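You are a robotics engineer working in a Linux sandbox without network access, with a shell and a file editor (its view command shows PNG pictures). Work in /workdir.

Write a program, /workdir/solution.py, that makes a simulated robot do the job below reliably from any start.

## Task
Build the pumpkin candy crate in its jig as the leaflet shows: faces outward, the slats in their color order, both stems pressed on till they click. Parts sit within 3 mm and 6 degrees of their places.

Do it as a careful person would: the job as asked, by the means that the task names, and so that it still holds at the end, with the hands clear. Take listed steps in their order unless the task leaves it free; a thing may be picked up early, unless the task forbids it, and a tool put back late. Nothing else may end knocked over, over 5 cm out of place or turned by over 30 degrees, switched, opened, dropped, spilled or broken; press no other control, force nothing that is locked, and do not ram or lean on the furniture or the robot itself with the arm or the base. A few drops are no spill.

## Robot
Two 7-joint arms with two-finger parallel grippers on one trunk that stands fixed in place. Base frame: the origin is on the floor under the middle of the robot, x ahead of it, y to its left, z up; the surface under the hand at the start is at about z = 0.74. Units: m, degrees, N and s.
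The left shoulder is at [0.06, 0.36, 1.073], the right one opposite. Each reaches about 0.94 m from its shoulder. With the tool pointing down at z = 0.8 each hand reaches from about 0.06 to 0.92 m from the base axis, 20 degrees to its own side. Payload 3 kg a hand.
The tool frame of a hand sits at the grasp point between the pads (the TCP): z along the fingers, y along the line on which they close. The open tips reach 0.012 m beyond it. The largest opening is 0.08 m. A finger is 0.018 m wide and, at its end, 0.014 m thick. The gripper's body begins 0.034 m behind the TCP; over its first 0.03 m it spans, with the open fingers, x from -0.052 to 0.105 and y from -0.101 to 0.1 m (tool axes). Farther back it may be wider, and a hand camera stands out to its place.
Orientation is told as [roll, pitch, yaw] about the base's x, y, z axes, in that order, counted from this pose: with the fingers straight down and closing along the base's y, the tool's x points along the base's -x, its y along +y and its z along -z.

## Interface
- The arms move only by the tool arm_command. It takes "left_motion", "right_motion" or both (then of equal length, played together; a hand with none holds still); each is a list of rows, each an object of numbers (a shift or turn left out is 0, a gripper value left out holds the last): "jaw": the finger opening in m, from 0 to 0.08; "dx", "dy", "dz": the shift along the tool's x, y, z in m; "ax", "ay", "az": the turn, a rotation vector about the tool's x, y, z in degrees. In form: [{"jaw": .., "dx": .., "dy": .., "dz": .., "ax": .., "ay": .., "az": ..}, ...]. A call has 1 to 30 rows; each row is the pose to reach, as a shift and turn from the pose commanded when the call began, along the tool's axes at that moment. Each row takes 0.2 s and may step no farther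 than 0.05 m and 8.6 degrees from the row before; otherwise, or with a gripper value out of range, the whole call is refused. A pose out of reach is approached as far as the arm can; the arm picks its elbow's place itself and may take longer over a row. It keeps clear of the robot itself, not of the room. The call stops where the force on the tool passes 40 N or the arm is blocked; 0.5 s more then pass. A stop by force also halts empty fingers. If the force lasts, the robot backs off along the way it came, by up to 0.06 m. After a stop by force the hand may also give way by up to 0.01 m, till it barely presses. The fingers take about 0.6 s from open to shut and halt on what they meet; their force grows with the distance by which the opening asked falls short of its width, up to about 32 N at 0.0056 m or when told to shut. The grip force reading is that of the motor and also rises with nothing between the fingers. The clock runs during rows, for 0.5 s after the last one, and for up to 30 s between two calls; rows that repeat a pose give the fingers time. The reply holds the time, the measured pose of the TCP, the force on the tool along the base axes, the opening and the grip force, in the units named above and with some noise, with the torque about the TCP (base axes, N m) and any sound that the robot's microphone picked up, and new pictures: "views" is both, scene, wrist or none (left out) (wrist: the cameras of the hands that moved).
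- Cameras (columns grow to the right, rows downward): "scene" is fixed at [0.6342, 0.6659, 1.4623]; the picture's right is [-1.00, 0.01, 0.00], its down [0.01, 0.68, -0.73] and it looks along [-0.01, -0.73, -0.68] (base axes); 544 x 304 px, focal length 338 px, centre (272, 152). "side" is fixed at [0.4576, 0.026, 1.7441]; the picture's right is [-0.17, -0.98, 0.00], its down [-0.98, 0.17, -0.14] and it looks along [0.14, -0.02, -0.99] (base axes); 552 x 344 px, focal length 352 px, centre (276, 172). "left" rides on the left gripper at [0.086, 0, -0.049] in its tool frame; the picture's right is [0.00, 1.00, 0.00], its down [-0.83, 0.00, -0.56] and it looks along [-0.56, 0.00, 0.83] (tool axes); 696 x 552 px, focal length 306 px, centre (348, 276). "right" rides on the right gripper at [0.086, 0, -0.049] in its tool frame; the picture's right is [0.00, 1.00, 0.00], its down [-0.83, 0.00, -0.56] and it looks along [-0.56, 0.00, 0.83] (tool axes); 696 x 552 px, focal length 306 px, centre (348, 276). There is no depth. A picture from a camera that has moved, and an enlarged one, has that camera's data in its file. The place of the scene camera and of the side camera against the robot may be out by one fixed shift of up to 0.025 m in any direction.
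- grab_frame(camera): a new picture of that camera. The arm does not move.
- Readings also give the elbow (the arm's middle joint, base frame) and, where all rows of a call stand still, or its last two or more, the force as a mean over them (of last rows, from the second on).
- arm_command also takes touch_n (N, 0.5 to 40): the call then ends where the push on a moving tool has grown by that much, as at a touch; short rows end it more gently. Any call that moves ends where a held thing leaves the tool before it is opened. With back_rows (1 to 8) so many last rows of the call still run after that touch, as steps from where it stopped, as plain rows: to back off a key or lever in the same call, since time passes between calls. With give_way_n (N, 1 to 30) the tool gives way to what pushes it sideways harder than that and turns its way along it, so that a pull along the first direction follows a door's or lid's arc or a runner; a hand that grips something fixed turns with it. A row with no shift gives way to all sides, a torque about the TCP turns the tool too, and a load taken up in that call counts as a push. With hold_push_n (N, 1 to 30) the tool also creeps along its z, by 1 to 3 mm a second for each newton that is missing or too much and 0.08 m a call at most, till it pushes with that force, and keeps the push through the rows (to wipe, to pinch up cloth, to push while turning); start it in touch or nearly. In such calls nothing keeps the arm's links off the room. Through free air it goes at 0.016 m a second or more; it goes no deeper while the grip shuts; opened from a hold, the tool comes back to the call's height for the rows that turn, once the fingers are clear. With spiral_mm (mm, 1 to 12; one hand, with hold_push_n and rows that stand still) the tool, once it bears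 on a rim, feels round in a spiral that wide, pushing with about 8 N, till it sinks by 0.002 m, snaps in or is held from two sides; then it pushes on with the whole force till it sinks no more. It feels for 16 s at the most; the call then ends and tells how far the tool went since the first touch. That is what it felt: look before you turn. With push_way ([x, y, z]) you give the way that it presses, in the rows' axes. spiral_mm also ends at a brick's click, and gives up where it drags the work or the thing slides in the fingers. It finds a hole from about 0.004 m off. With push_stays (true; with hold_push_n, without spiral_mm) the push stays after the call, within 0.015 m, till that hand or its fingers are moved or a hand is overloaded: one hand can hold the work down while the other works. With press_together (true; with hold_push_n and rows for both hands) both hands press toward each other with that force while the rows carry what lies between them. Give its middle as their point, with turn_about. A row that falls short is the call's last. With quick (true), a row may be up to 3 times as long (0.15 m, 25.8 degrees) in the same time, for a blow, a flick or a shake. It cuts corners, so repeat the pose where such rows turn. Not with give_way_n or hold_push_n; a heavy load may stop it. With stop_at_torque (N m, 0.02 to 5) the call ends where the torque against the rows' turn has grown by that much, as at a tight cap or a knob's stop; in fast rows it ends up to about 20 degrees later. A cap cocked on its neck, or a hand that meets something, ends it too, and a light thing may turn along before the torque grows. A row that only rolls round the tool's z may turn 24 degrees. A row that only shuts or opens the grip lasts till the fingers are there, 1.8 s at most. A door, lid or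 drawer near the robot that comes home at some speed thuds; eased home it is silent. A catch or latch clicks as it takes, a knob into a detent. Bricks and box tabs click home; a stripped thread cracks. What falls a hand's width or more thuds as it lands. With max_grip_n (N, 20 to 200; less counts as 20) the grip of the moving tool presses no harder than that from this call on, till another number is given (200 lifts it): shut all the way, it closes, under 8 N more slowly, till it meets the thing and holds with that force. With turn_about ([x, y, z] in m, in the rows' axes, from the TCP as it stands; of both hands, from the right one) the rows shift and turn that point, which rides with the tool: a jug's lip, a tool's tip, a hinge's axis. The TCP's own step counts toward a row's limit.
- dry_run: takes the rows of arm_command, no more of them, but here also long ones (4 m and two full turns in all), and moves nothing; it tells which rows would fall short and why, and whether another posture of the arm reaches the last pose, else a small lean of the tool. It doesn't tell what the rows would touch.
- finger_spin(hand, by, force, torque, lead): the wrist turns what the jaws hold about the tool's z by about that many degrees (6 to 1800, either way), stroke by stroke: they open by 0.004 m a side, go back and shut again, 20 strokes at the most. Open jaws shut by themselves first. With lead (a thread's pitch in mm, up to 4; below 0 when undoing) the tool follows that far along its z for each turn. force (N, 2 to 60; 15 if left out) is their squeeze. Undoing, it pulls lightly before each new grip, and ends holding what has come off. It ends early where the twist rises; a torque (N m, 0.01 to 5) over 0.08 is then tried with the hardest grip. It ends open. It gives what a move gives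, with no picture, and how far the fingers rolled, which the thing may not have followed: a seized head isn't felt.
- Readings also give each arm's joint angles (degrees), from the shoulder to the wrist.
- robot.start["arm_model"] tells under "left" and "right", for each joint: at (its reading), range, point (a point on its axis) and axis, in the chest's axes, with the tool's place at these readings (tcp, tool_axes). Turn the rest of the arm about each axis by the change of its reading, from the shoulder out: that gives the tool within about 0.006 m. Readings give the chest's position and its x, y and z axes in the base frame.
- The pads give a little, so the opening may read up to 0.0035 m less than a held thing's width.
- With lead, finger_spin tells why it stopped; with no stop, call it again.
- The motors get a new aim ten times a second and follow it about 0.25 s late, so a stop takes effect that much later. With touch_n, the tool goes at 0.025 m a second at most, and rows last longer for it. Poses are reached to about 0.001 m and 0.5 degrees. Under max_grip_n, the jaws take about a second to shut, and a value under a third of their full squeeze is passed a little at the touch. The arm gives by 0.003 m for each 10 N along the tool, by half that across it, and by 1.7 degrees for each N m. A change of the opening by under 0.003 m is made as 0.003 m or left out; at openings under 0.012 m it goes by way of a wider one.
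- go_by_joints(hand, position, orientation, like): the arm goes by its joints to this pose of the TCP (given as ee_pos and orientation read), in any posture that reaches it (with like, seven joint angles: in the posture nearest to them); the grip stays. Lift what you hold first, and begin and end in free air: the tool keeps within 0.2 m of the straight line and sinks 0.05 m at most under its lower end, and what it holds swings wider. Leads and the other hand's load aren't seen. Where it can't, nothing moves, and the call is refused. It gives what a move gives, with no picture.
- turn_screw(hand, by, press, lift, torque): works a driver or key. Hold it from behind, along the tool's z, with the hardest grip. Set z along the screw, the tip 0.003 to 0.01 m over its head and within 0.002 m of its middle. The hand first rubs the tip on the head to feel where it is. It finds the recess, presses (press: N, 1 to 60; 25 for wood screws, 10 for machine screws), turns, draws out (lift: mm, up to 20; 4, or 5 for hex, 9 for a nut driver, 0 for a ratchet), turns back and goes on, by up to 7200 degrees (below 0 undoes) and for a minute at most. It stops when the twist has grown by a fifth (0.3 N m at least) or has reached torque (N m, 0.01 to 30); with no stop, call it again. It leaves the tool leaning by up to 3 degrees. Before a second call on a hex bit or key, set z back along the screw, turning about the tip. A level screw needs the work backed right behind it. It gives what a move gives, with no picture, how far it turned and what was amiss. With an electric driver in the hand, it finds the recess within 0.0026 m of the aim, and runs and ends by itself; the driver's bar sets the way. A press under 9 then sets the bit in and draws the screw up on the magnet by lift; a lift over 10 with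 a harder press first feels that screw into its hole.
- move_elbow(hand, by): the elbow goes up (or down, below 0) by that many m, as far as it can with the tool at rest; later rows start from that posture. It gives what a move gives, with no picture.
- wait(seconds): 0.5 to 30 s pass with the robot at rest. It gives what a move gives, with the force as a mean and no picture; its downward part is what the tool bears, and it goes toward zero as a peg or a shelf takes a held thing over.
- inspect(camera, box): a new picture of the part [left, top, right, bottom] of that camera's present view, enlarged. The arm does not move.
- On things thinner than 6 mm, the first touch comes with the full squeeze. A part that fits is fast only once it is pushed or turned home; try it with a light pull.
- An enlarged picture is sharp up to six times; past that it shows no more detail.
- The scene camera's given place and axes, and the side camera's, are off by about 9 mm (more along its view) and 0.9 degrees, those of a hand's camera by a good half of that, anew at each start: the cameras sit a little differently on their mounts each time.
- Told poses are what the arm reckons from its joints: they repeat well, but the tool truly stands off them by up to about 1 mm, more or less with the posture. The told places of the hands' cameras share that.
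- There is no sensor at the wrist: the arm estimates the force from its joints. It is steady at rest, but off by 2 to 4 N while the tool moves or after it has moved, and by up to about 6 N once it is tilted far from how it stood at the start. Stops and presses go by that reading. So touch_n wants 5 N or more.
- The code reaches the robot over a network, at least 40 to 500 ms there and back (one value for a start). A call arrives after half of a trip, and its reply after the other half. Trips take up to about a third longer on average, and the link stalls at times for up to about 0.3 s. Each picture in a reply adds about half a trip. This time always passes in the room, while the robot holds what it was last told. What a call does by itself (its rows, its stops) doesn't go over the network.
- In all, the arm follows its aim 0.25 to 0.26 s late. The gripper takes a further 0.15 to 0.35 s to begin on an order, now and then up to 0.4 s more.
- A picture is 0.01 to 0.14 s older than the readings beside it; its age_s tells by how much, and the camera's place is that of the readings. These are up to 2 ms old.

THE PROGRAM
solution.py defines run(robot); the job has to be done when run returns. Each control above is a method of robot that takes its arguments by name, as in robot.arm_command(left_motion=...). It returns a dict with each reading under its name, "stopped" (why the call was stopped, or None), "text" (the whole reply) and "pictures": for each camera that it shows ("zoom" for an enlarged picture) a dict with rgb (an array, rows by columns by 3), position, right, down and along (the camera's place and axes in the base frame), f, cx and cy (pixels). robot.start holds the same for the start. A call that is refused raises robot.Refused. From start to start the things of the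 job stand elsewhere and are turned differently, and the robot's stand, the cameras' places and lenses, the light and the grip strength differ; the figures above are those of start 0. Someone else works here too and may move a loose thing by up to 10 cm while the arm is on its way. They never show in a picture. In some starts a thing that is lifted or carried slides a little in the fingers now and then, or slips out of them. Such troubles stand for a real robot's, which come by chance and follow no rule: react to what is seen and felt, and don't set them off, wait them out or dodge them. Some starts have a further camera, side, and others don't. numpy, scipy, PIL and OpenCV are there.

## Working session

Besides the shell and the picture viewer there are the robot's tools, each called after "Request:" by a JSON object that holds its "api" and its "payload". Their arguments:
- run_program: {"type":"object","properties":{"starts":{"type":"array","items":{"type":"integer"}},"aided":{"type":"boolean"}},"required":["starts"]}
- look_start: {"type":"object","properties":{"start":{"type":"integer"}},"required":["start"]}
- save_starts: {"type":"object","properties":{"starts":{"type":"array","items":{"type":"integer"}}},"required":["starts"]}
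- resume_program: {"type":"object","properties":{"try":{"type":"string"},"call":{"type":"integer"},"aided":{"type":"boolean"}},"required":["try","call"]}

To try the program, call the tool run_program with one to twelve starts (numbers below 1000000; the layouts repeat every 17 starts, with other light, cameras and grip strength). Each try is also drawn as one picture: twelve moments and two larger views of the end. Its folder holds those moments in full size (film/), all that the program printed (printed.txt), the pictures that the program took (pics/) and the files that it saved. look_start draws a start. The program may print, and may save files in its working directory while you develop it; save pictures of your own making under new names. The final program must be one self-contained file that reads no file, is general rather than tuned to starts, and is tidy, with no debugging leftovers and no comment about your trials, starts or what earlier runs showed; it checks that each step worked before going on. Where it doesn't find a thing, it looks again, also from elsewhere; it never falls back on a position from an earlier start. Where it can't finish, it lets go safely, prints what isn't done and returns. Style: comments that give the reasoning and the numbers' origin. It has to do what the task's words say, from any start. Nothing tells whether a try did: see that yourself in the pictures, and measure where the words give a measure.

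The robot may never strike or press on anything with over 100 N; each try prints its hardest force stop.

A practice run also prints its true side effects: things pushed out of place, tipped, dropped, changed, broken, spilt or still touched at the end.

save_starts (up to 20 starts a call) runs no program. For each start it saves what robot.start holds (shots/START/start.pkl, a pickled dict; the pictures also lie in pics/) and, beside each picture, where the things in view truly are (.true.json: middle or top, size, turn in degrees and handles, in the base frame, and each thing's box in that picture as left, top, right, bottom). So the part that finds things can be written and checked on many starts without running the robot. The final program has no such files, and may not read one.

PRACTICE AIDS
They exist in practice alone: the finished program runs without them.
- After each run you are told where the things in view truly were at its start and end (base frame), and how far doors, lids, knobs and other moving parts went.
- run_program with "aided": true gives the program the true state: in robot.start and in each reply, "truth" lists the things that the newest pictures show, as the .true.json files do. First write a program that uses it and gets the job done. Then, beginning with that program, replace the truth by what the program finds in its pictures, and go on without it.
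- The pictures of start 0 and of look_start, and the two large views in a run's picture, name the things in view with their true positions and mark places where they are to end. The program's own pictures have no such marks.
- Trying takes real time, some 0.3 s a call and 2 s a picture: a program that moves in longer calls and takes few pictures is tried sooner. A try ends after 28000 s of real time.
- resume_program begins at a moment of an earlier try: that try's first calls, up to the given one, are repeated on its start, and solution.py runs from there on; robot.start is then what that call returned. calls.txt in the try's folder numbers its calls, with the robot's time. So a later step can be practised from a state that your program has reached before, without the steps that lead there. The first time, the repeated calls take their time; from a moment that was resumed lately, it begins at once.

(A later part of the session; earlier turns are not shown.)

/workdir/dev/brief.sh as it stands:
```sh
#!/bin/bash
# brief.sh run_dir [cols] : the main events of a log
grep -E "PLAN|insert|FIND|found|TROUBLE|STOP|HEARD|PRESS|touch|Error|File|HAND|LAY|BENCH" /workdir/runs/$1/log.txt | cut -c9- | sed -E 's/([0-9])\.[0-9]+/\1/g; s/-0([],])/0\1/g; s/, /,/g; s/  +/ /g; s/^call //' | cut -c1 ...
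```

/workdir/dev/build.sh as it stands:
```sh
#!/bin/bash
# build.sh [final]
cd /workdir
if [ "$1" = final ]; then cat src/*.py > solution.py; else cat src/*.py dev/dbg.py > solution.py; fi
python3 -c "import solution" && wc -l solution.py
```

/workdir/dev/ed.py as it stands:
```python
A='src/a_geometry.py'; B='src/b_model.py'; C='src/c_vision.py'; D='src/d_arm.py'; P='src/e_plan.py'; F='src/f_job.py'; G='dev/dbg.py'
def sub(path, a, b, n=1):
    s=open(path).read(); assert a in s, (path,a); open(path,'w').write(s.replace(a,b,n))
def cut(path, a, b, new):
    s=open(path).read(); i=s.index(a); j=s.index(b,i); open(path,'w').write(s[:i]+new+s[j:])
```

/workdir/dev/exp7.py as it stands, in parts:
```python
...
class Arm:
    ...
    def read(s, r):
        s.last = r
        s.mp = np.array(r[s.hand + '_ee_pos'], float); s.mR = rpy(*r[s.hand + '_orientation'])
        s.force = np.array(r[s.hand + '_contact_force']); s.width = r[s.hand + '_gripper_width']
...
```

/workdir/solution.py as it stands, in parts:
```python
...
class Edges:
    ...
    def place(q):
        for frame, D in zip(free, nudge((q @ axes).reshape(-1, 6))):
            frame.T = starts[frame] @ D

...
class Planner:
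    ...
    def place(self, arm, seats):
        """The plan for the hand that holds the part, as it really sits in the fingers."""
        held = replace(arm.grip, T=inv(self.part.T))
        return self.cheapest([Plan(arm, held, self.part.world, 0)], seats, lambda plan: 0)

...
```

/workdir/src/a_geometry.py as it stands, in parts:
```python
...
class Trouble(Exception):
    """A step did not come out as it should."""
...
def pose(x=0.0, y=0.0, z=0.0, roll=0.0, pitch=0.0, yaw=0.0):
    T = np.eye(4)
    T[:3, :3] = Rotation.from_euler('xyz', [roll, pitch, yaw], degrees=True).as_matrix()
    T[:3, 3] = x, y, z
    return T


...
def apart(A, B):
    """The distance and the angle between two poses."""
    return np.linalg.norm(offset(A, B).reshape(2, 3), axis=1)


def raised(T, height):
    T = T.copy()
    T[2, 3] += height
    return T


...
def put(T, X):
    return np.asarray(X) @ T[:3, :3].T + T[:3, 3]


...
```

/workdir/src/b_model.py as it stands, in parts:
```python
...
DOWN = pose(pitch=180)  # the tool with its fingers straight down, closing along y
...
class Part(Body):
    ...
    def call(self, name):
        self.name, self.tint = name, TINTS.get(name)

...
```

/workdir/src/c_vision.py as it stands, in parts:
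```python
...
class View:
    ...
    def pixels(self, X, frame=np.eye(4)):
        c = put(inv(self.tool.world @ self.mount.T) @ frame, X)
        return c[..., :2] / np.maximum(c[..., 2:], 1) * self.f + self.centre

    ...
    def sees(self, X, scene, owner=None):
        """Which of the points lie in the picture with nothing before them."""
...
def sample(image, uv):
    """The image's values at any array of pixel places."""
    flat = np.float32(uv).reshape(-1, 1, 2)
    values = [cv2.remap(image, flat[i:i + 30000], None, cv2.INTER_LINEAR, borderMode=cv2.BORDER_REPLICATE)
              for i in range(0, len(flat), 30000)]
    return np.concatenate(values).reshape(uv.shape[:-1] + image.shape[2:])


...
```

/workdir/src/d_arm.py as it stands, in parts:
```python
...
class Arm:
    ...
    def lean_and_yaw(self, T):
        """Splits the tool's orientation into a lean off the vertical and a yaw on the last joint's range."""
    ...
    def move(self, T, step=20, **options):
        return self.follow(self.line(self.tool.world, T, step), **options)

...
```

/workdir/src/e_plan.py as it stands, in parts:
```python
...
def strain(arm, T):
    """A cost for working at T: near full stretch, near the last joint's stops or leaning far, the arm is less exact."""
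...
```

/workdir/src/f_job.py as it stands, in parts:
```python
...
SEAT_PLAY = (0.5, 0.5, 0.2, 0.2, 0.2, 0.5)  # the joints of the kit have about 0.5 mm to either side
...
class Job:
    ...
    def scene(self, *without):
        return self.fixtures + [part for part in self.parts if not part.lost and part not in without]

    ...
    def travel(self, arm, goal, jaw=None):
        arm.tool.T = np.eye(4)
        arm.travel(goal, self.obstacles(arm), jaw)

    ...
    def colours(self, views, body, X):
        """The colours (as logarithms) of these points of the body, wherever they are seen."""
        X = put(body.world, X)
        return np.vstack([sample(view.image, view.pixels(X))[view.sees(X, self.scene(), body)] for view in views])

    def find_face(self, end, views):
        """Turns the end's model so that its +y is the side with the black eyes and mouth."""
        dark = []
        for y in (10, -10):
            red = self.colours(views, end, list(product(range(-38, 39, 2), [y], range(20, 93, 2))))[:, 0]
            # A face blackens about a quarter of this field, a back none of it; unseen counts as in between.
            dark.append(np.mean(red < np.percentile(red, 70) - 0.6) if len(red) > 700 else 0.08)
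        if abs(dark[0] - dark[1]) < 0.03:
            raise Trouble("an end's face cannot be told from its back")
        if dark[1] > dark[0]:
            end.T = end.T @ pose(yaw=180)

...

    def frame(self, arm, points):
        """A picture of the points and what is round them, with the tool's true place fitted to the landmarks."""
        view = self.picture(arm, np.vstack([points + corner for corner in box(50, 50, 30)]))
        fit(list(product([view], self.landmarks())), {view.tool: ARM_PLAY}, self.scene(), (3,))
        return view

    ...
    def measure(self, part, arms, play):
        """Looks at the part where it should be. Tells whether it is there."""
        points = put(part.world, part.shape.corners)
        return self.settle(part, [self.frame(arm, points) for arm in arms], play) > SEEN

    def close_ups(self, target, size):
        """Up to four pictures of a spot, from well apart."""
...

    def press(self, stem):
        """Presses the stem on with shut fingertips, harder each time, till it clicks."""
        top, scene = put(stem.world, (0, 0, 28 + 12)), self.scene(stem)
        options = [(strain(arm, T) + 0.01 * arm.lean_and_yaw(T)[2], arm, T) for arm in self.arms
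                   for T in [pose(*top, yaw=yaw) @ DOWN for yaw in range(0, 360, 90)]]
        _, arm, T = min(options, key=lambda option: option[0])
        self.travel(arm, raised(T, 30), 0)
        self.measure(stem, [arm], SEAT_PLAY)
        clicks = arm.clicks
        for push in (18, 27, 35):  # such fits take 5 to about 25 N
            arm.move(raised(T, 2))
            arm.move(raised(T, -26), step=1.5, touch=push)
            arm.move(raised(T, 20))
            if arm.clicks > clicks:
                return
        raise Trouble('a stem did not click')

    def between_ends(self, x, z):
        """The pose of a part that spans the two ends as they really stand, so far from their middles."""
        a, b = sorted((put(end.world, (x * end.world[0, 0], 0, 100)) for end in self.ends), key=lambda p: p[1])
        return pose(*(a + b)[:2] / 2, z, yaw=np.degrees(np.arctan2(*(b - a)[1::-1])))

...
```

```bash
cd /workdir && cat > /tmp/e8.py <<'E'
exec(open('dev/ed.py').read())
cut(F,"    def find_face(self, end, views):","    def frame(self",'''    def looks_at(self, part, views):
        """The views at hand and then, for as long as they are asked for, close-ups of the part."""
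        yield views
        yield self.close_ups(put(part.world, part.middle), part.size + 30)

    def find_face(self, end, views):
        """Turns the end's model so that its +y is the side with the black eyes and mouth."""
        for views in self.looks_at(end, views):
            dark = []
            for y in (10, -10):
                red = self.colours(views, end, list(product(range(-38, 39, 2), [y], range(20, 93, 2))))[:, 0]
                # A face blackens about a quarter of this field, a back none of it; unseen counts as in between.
                dark.append(np.mean(red < np.percentile(red, 70) - 0.6) if len(red) > 700 else 0.08)
            if abs(dark[0] - dark[1]) > 0.03:
                end.T = end.T @ pose(yaw=180 * (dark[1] > dark[0]))
                return
        end.lost = True
        raise Trouble("an end's face cannot be told from its back")

    def sort_slats(self, views):
        """Puts the slats in the leaflet's order: black, green, purple. Green less blue tells the three apart."""
        X = list(product(range(-70, 71, 5), (-3, 3), (3, 6, 9)))
        for views in self.looks_at(self.slats[2], views):
            tint = {slat: np.median(self.colours(views, slat, X), axis=0) @ (0, 1, -1) for slat in self.slats}
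            purple, black, green = np.reshape(sorted(self.slats, key=tint.get), (3, 2))
            if min(tint[black[0]] - tint[purple[1]], tint[green[0]] - tint[black[1]]) > 0.08:
                self.slats = [*black, *green, *purple]
                for slat, colour in zip(self.slats, np.repeat(['black', 'green', 'purple'], 2)):
                    slat.call(colour + ' slat')
                return
        raise Trouble('the slats are not two each of three colours')

''')
sub(F,'"""The views at hand and then, for as long as they are asked for, close-ups of the part."""','"""The views at hand and then, if those have not settled the question, close-ups of the part."""')
sub(F,"        return np.vstack([sample(view.image, view.pixels(X))[view.sees(X, self.scene(), body)] for view in views])","        seen = [sample(view.image, view.pixels(X))[view.sees(X, self.scene(), body)] for view in views]\n        return np.vstack(seen + [np.empty((0, 3))])")
cut(F,"    def press(self, stem):","    def between_ends",'''    def press(self, stem):
        """Presses the stem on with shut fingertips, harder each time, till it clicks."""
        poses = [pose(*put(stem.world, (0, 0, 28 + 12)), yaw=yaw) @ DOWN for yaw in range(0, 360, 90)]
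        arm, T = min(product(self.arms, poses), key=lambda way: strain(*way) + 0.01 * way[0].lean_and_yaw(way[1])[2])
        self.travel(arm, raised(T, 30), 0)
        self.measure(stem, [arm], SEAT_PLAY)
        for push in (18, 27, 35, 35):  # such fits take 5 to about 25 N, and the arm itself stops at 40
            if self.clicks() > stem.clicks:
                break
            arm.move(raised(T, 2))
            arm.move(raised(T, -26), step=1.5, touch=push)  # the arm gives by 3 mm for each 10 N
            arm.move(raised(T, 20))
        stem.lost = not self.measure(stem, [arm], SEAT_PLAY)

''')
E
grep -n "clicks" src/*.py; grep -h HEARD runs/02[1-3]*/log.txt | cut -c9- | sort | uniq -c; grep -A6 PRESS runs/021_start35/log.txt | cut -c1-140 | head -16
```

```text
src/d_arm.py:25:        self.tool, self.load, self.grip, self.clicks = Body(np.eye(4)), None, None, 0
src/d_arm.py:35:        self.clicks += 'snap' in str(reply.get('heard'))
src/f_job.py:474:        """Presses the stem on with shut fingertips, harder each time, till it clicks."""
src/f_job.py:481:        clicks = arm.clicks
src/f_job.py:486:            if arm.clicks > clicks:
      6    HEARD snap
      2    HEARD thud
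      1    HEARD thud, thud
[  209] call 515 PRESS
[  210]   v095 sup 0.39 stem [0.2, 87.1, 113.5, -0.2, 0.1, -120.1] bias [ 0.5  0.6 -0.1]
[  210]    HEARD snap
[  210]    touch left [1.5 2.  1.4]
The stem is in place.
[  216] call 522 PLAN stem right cost 20.3 drop 0 w 39 grip [-4.5, 2.6, 8.2, 102.6, -3.3, -105.4] from [-115.5, -80.8, -4.4, -1.7, -14.2, 6.
[  217]   v096 sup 0.44 stem [-113.2, -89.5, -6.5, -179.9, 76.8, -90.4] bias [ 0.4  0.2 -0.1]
--
[  239] call 581 PRESS
[  240]   v106 sup 0.36 stem [0.9, -86.8, 113.5, 0.1, -0.1, 89.9] bias [ 0.3  0.4 -0.4]
[  240]    HEARD snap
[  240]    touch right [ 0.1 -0.9  1.1]
The stem is in place.
```

```bash
cd /workdir && python3 - <<'E'
s=open('/tmp/e8.py').read()
i=s.index('cut(F,"    def press(self, stem):"')
s=s[:i]+'''cut(F,"    def press(self, stem):","    def between_ends",\'\'\'    def clicks(self):
        return self.left.clicks + self.right.clicks

    def press(self, stem):
        """Presses the stem on with shut fingertips, harder each time, till it clicks."""
        poses = [pose(*put(stem.world, (0, 0, 28 + 12)), yaw=yaw) @ DOWN for yaw in range(0, 360, 90)]
        arm, T = min(product(self.arms, poses), key=lambda way: strain(*way) + 0.01 * way[0].lean_and_yaw(way[1])[2])
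        self.travel(arm, raised(T, 30), 0)
        self.confirm(stem, arm, SEAT_PLAY)
        for push in (18, 27, 35, 35):  # such fits take 5 to about 25 N, and the arm itself stops at 40
            if self.clicks() <= len(set(self.stems) & set(self.placed)):
                arm.move(raised(T, 2))
                arm.move(raised(T, -26), step=1.5, touch=push)  # the arm gives by 3 mm for each 10 N
                arm.move(raised(T, 30))
        self.confirm(stem, arm, SEAT_PLAY)

\'\'\')
sub(F,"""    def close_ups(self""","""    def confirm(self, part, arm, play):
        if not self.measure(part, [arm], play):
            part.lost = True
            raise Trouble('it is not where it was')

    def close_ups(self""")
sub(F,"""        elif not self.measure(part, [arm], part.play):
            part.lost = True
            raise Trouble('it is not where it was')
""","""        else:
            self.confirm(part, arm, part.play)
""")
sub(F,"""                self.placed.append(part)
                seats.remove(seat)
""","""                if part in self.stems:
                    self.press(part)
                self.placed.append(part)
                seats.remove(seat)
""")
sub(F,"""                if part in self.stems:
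                    self.press(part)
                print(f'The {part.name} is in place.')
""","""                print(f'The {part.name} is in place.')
        if self.clicks() < 2:
            raise Trouble('a stem was pressed on, but no click was heard')
""")
'''
open('/tmp/e8.py','w').write(s)
E
python3 /tmp/e8.py && dev/build.sh && echo "BENCH.update(divider=1, dowel=1, again_dowel=2, again_divider=1, seed=3)" >> solution.py
```

```text
1655 solution.py
```

Request:
{"api": "run_program", "payload": {"starts": [23,27], "aided": true}}

```text
start 23: the program ran to its end; ended at 2431 s after 1377 calls; force stops 0; side effects: none; picture: runs/024_start23/film.png
truly, at the start (base frame, m): pumpkin end middle [0.766, -0.13, 0.815], turned 90.0 degrees; crate divider middle [0.606, -0.13, 0.794], turned -90.0 degrees; pumpkin end middle [0.766, -0.215, 0.815], turned -90.0 degrees; crate divider middle [0.606, -0.215, 0.794], turned -90.0 degrees; black crate slat middle [0.66, 0.295, 0.765], turned -90.0 degrees; black crate slat middle [0.786, 0.295, 0.765], turned -90.0 degrees; green crate slat middle [0.576, 0.295, 0.765], turned -90.0 degrees; green crate slat middle [0.702, 0.295, 0.765], turned -90.0 degrees; purple crate slat middle [0.618, 0.295, 0.765], turned -90.0 degrees; purple crate slat middle [0.744, 0.295, 0.765], turned -90.0 degrees; dowel handle middle [0.595, 0.06, 0.765], turned -90.0 degrees; pumpkin stem middle [0.596, 0.182, 0.772], turned -90.0 degrees; pumpkin stem middle [0.733, -0.287, 0.751], turned -87.0 degrees; pumpkin lid middle [0.786, -0.365, 0.777], turned -90.0 degrees; plywood bat middle [0.858, -0.365, 0.776], turned -90.0 degrees; crate floor middle [0.751, 0.06, 0.759], turned -90.0 degrees
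truly, at the end (base frame, m): pumpkin end middle [0.751, 0.142, 0.817], turned 90.0 degrees; crate divider middle [0.625, -0.068, 0.767], turned 54.0 degrees; pumpkin end middle [0.751, -0.021, 0.817], turned -90.0 degrees; crate divider middle [0.752, 0.046, 0.772], turned -54.0 degrees; black crate slat middle [0.703, 0.06, 0.782], turned -90.0 degrees; black crate slat middle [0.799, 0.061, 0.782], turned -90.0 degrees; green crate slat middle [0.703, 0.061, 0.808], turned -90.0 degrees; green crate slat middle [0.799, 0.061, 0.808], turned -90.0 degrees; purple crate slat middle [0.703, 0.06, 0.834], turned -90.0 degrees; purple crate slat middle [0.799, 0.06, 0.834], turned -90.0 degrees; dowel handle middle [0.751, 0.061, 0.873], turned -90.0 degrees; pumpkin stem middle [0.751, 0.147, 0.89], turned -89.0 degrees; pumpkin stem middle [0.751, -0.026, 0.89], turned 45.0 degrees
placed 11 calls 1377 cpu 618 |  314] call 722 TROUBLE no hand can get at it | [  314] call 722 TROUBLE the divider could not be put in place | [  315] call 736 TROUBLE it slipped from the fingers | [  523] call 1105 TROUBLE the fingers did not close on it | [  547] call 1156 TROUBLE the fingers did not close on it | [  557] call 1183 TROUBLE the fingers did not close on it | [  566] call 1215 TROUBLE it slipped from the fingers

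start 27: the program ran to its end; ended at 1932 s after 1142 calls; force stops 0; side effects: none; picture: runs/024_start27/film.png
truly, at the start (base frame, m): pumpkin end middle [0.766, -0.23, 0.815], turned 90.0 degrees; crate divider middle [0.606, -0.23, 0.794], turned -90.0 degrees; pumpkin end middle [0.766, -0.315, 0.815], turned -90.0 degrees; crate divider middle [0.606, -0.315, 0.794], turned -90.0 degrees; black crate slat middle [0.66, 0.195, 0.765], turned -90.0 degrees; black crate slat middle [0.786, 0.195, 0.765], turned -90.0 degrees; green crate slat middle [0.576, 0.195, 0.765], turned -90.0 degrees; green crate slat middle [0.702, 0.195, 0.765], turned -90.0 degrees; purple crate slat middle [0.618, 0.195, 0.765], turned -90.0 degrees; purple crate slat middle [0.744, 0.195, 0.765], turned -90.0 degrees; dowel handle middle [0.595, -0.04, 0.765], turned -90.0 degrees; pumpkin stem middle [0.596, 0.082, 0.772], turned -90.0 degrees; pumpkin stem middle [0.638, -0.181, 0.76], turned -18.0 degrees; crate assembly board middle [0.701, -0.04, 0.753], turned -90.0 degrees; pumpkin lid middle [0.786, -0.465, 0.777], turned -90.0 degrees
truly, at the end (base frame, m): pumpkin end middle [0.75, 0.043, 0.817], turned 90.0 degrees; crate divider middle [0.75, -0.015, 0.796], turned -90.0 degrees; pumpkin end middle [0.751, -0.121, 0.817], turned -90.0 degrees; crate divider middle [0.75, -0.063, 0.796], turned -90.0 degrees; black crate slat middle [0.798, -0.039, 0.782], turned -90.0 degrees; black crate slat middle [0.702, -0.039, 0.782], turned -90.0 degrees; green crate slat middle [0.798, -0.039, 0.808], turned -90.0 degrees; green crate slat middle [0.702, -0.039, 0.808], turned -90.0 degrees; purple crate slat middle [0.798, -0.039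, 0.834], turned -90.0 degrees; purple crate slat middle [0.662, -0.034, 0.756], turned -90.0 degrees; dowel handle middle [0.751, -0.039, 0.873], turned -90.0 degrees; pumpkin stem middle [0.75, 0.047, 0.89], turned -75.0 degrees; pumpkin stem middle [0.751, -0.126, 0.89], turned -16.0 degrees
placed 13 calls 1142 cpu 447 | ROUBLE it slipped from the fingers | [  169] call 445 TROUBLE it will not line up | [  191] call 508 TROUBLE it will not go in | [  255] call 662 TROUBLE it will not line up | [  258] call 674 TROUBLE it has slid too far in the fingers | [  289] call 796 TROUBLE it slipped from the fingers | [  305] call 862 TROUBLE it slipped from the fingers | [  314] call 894 TROUBLE it slipped from the fingers
```

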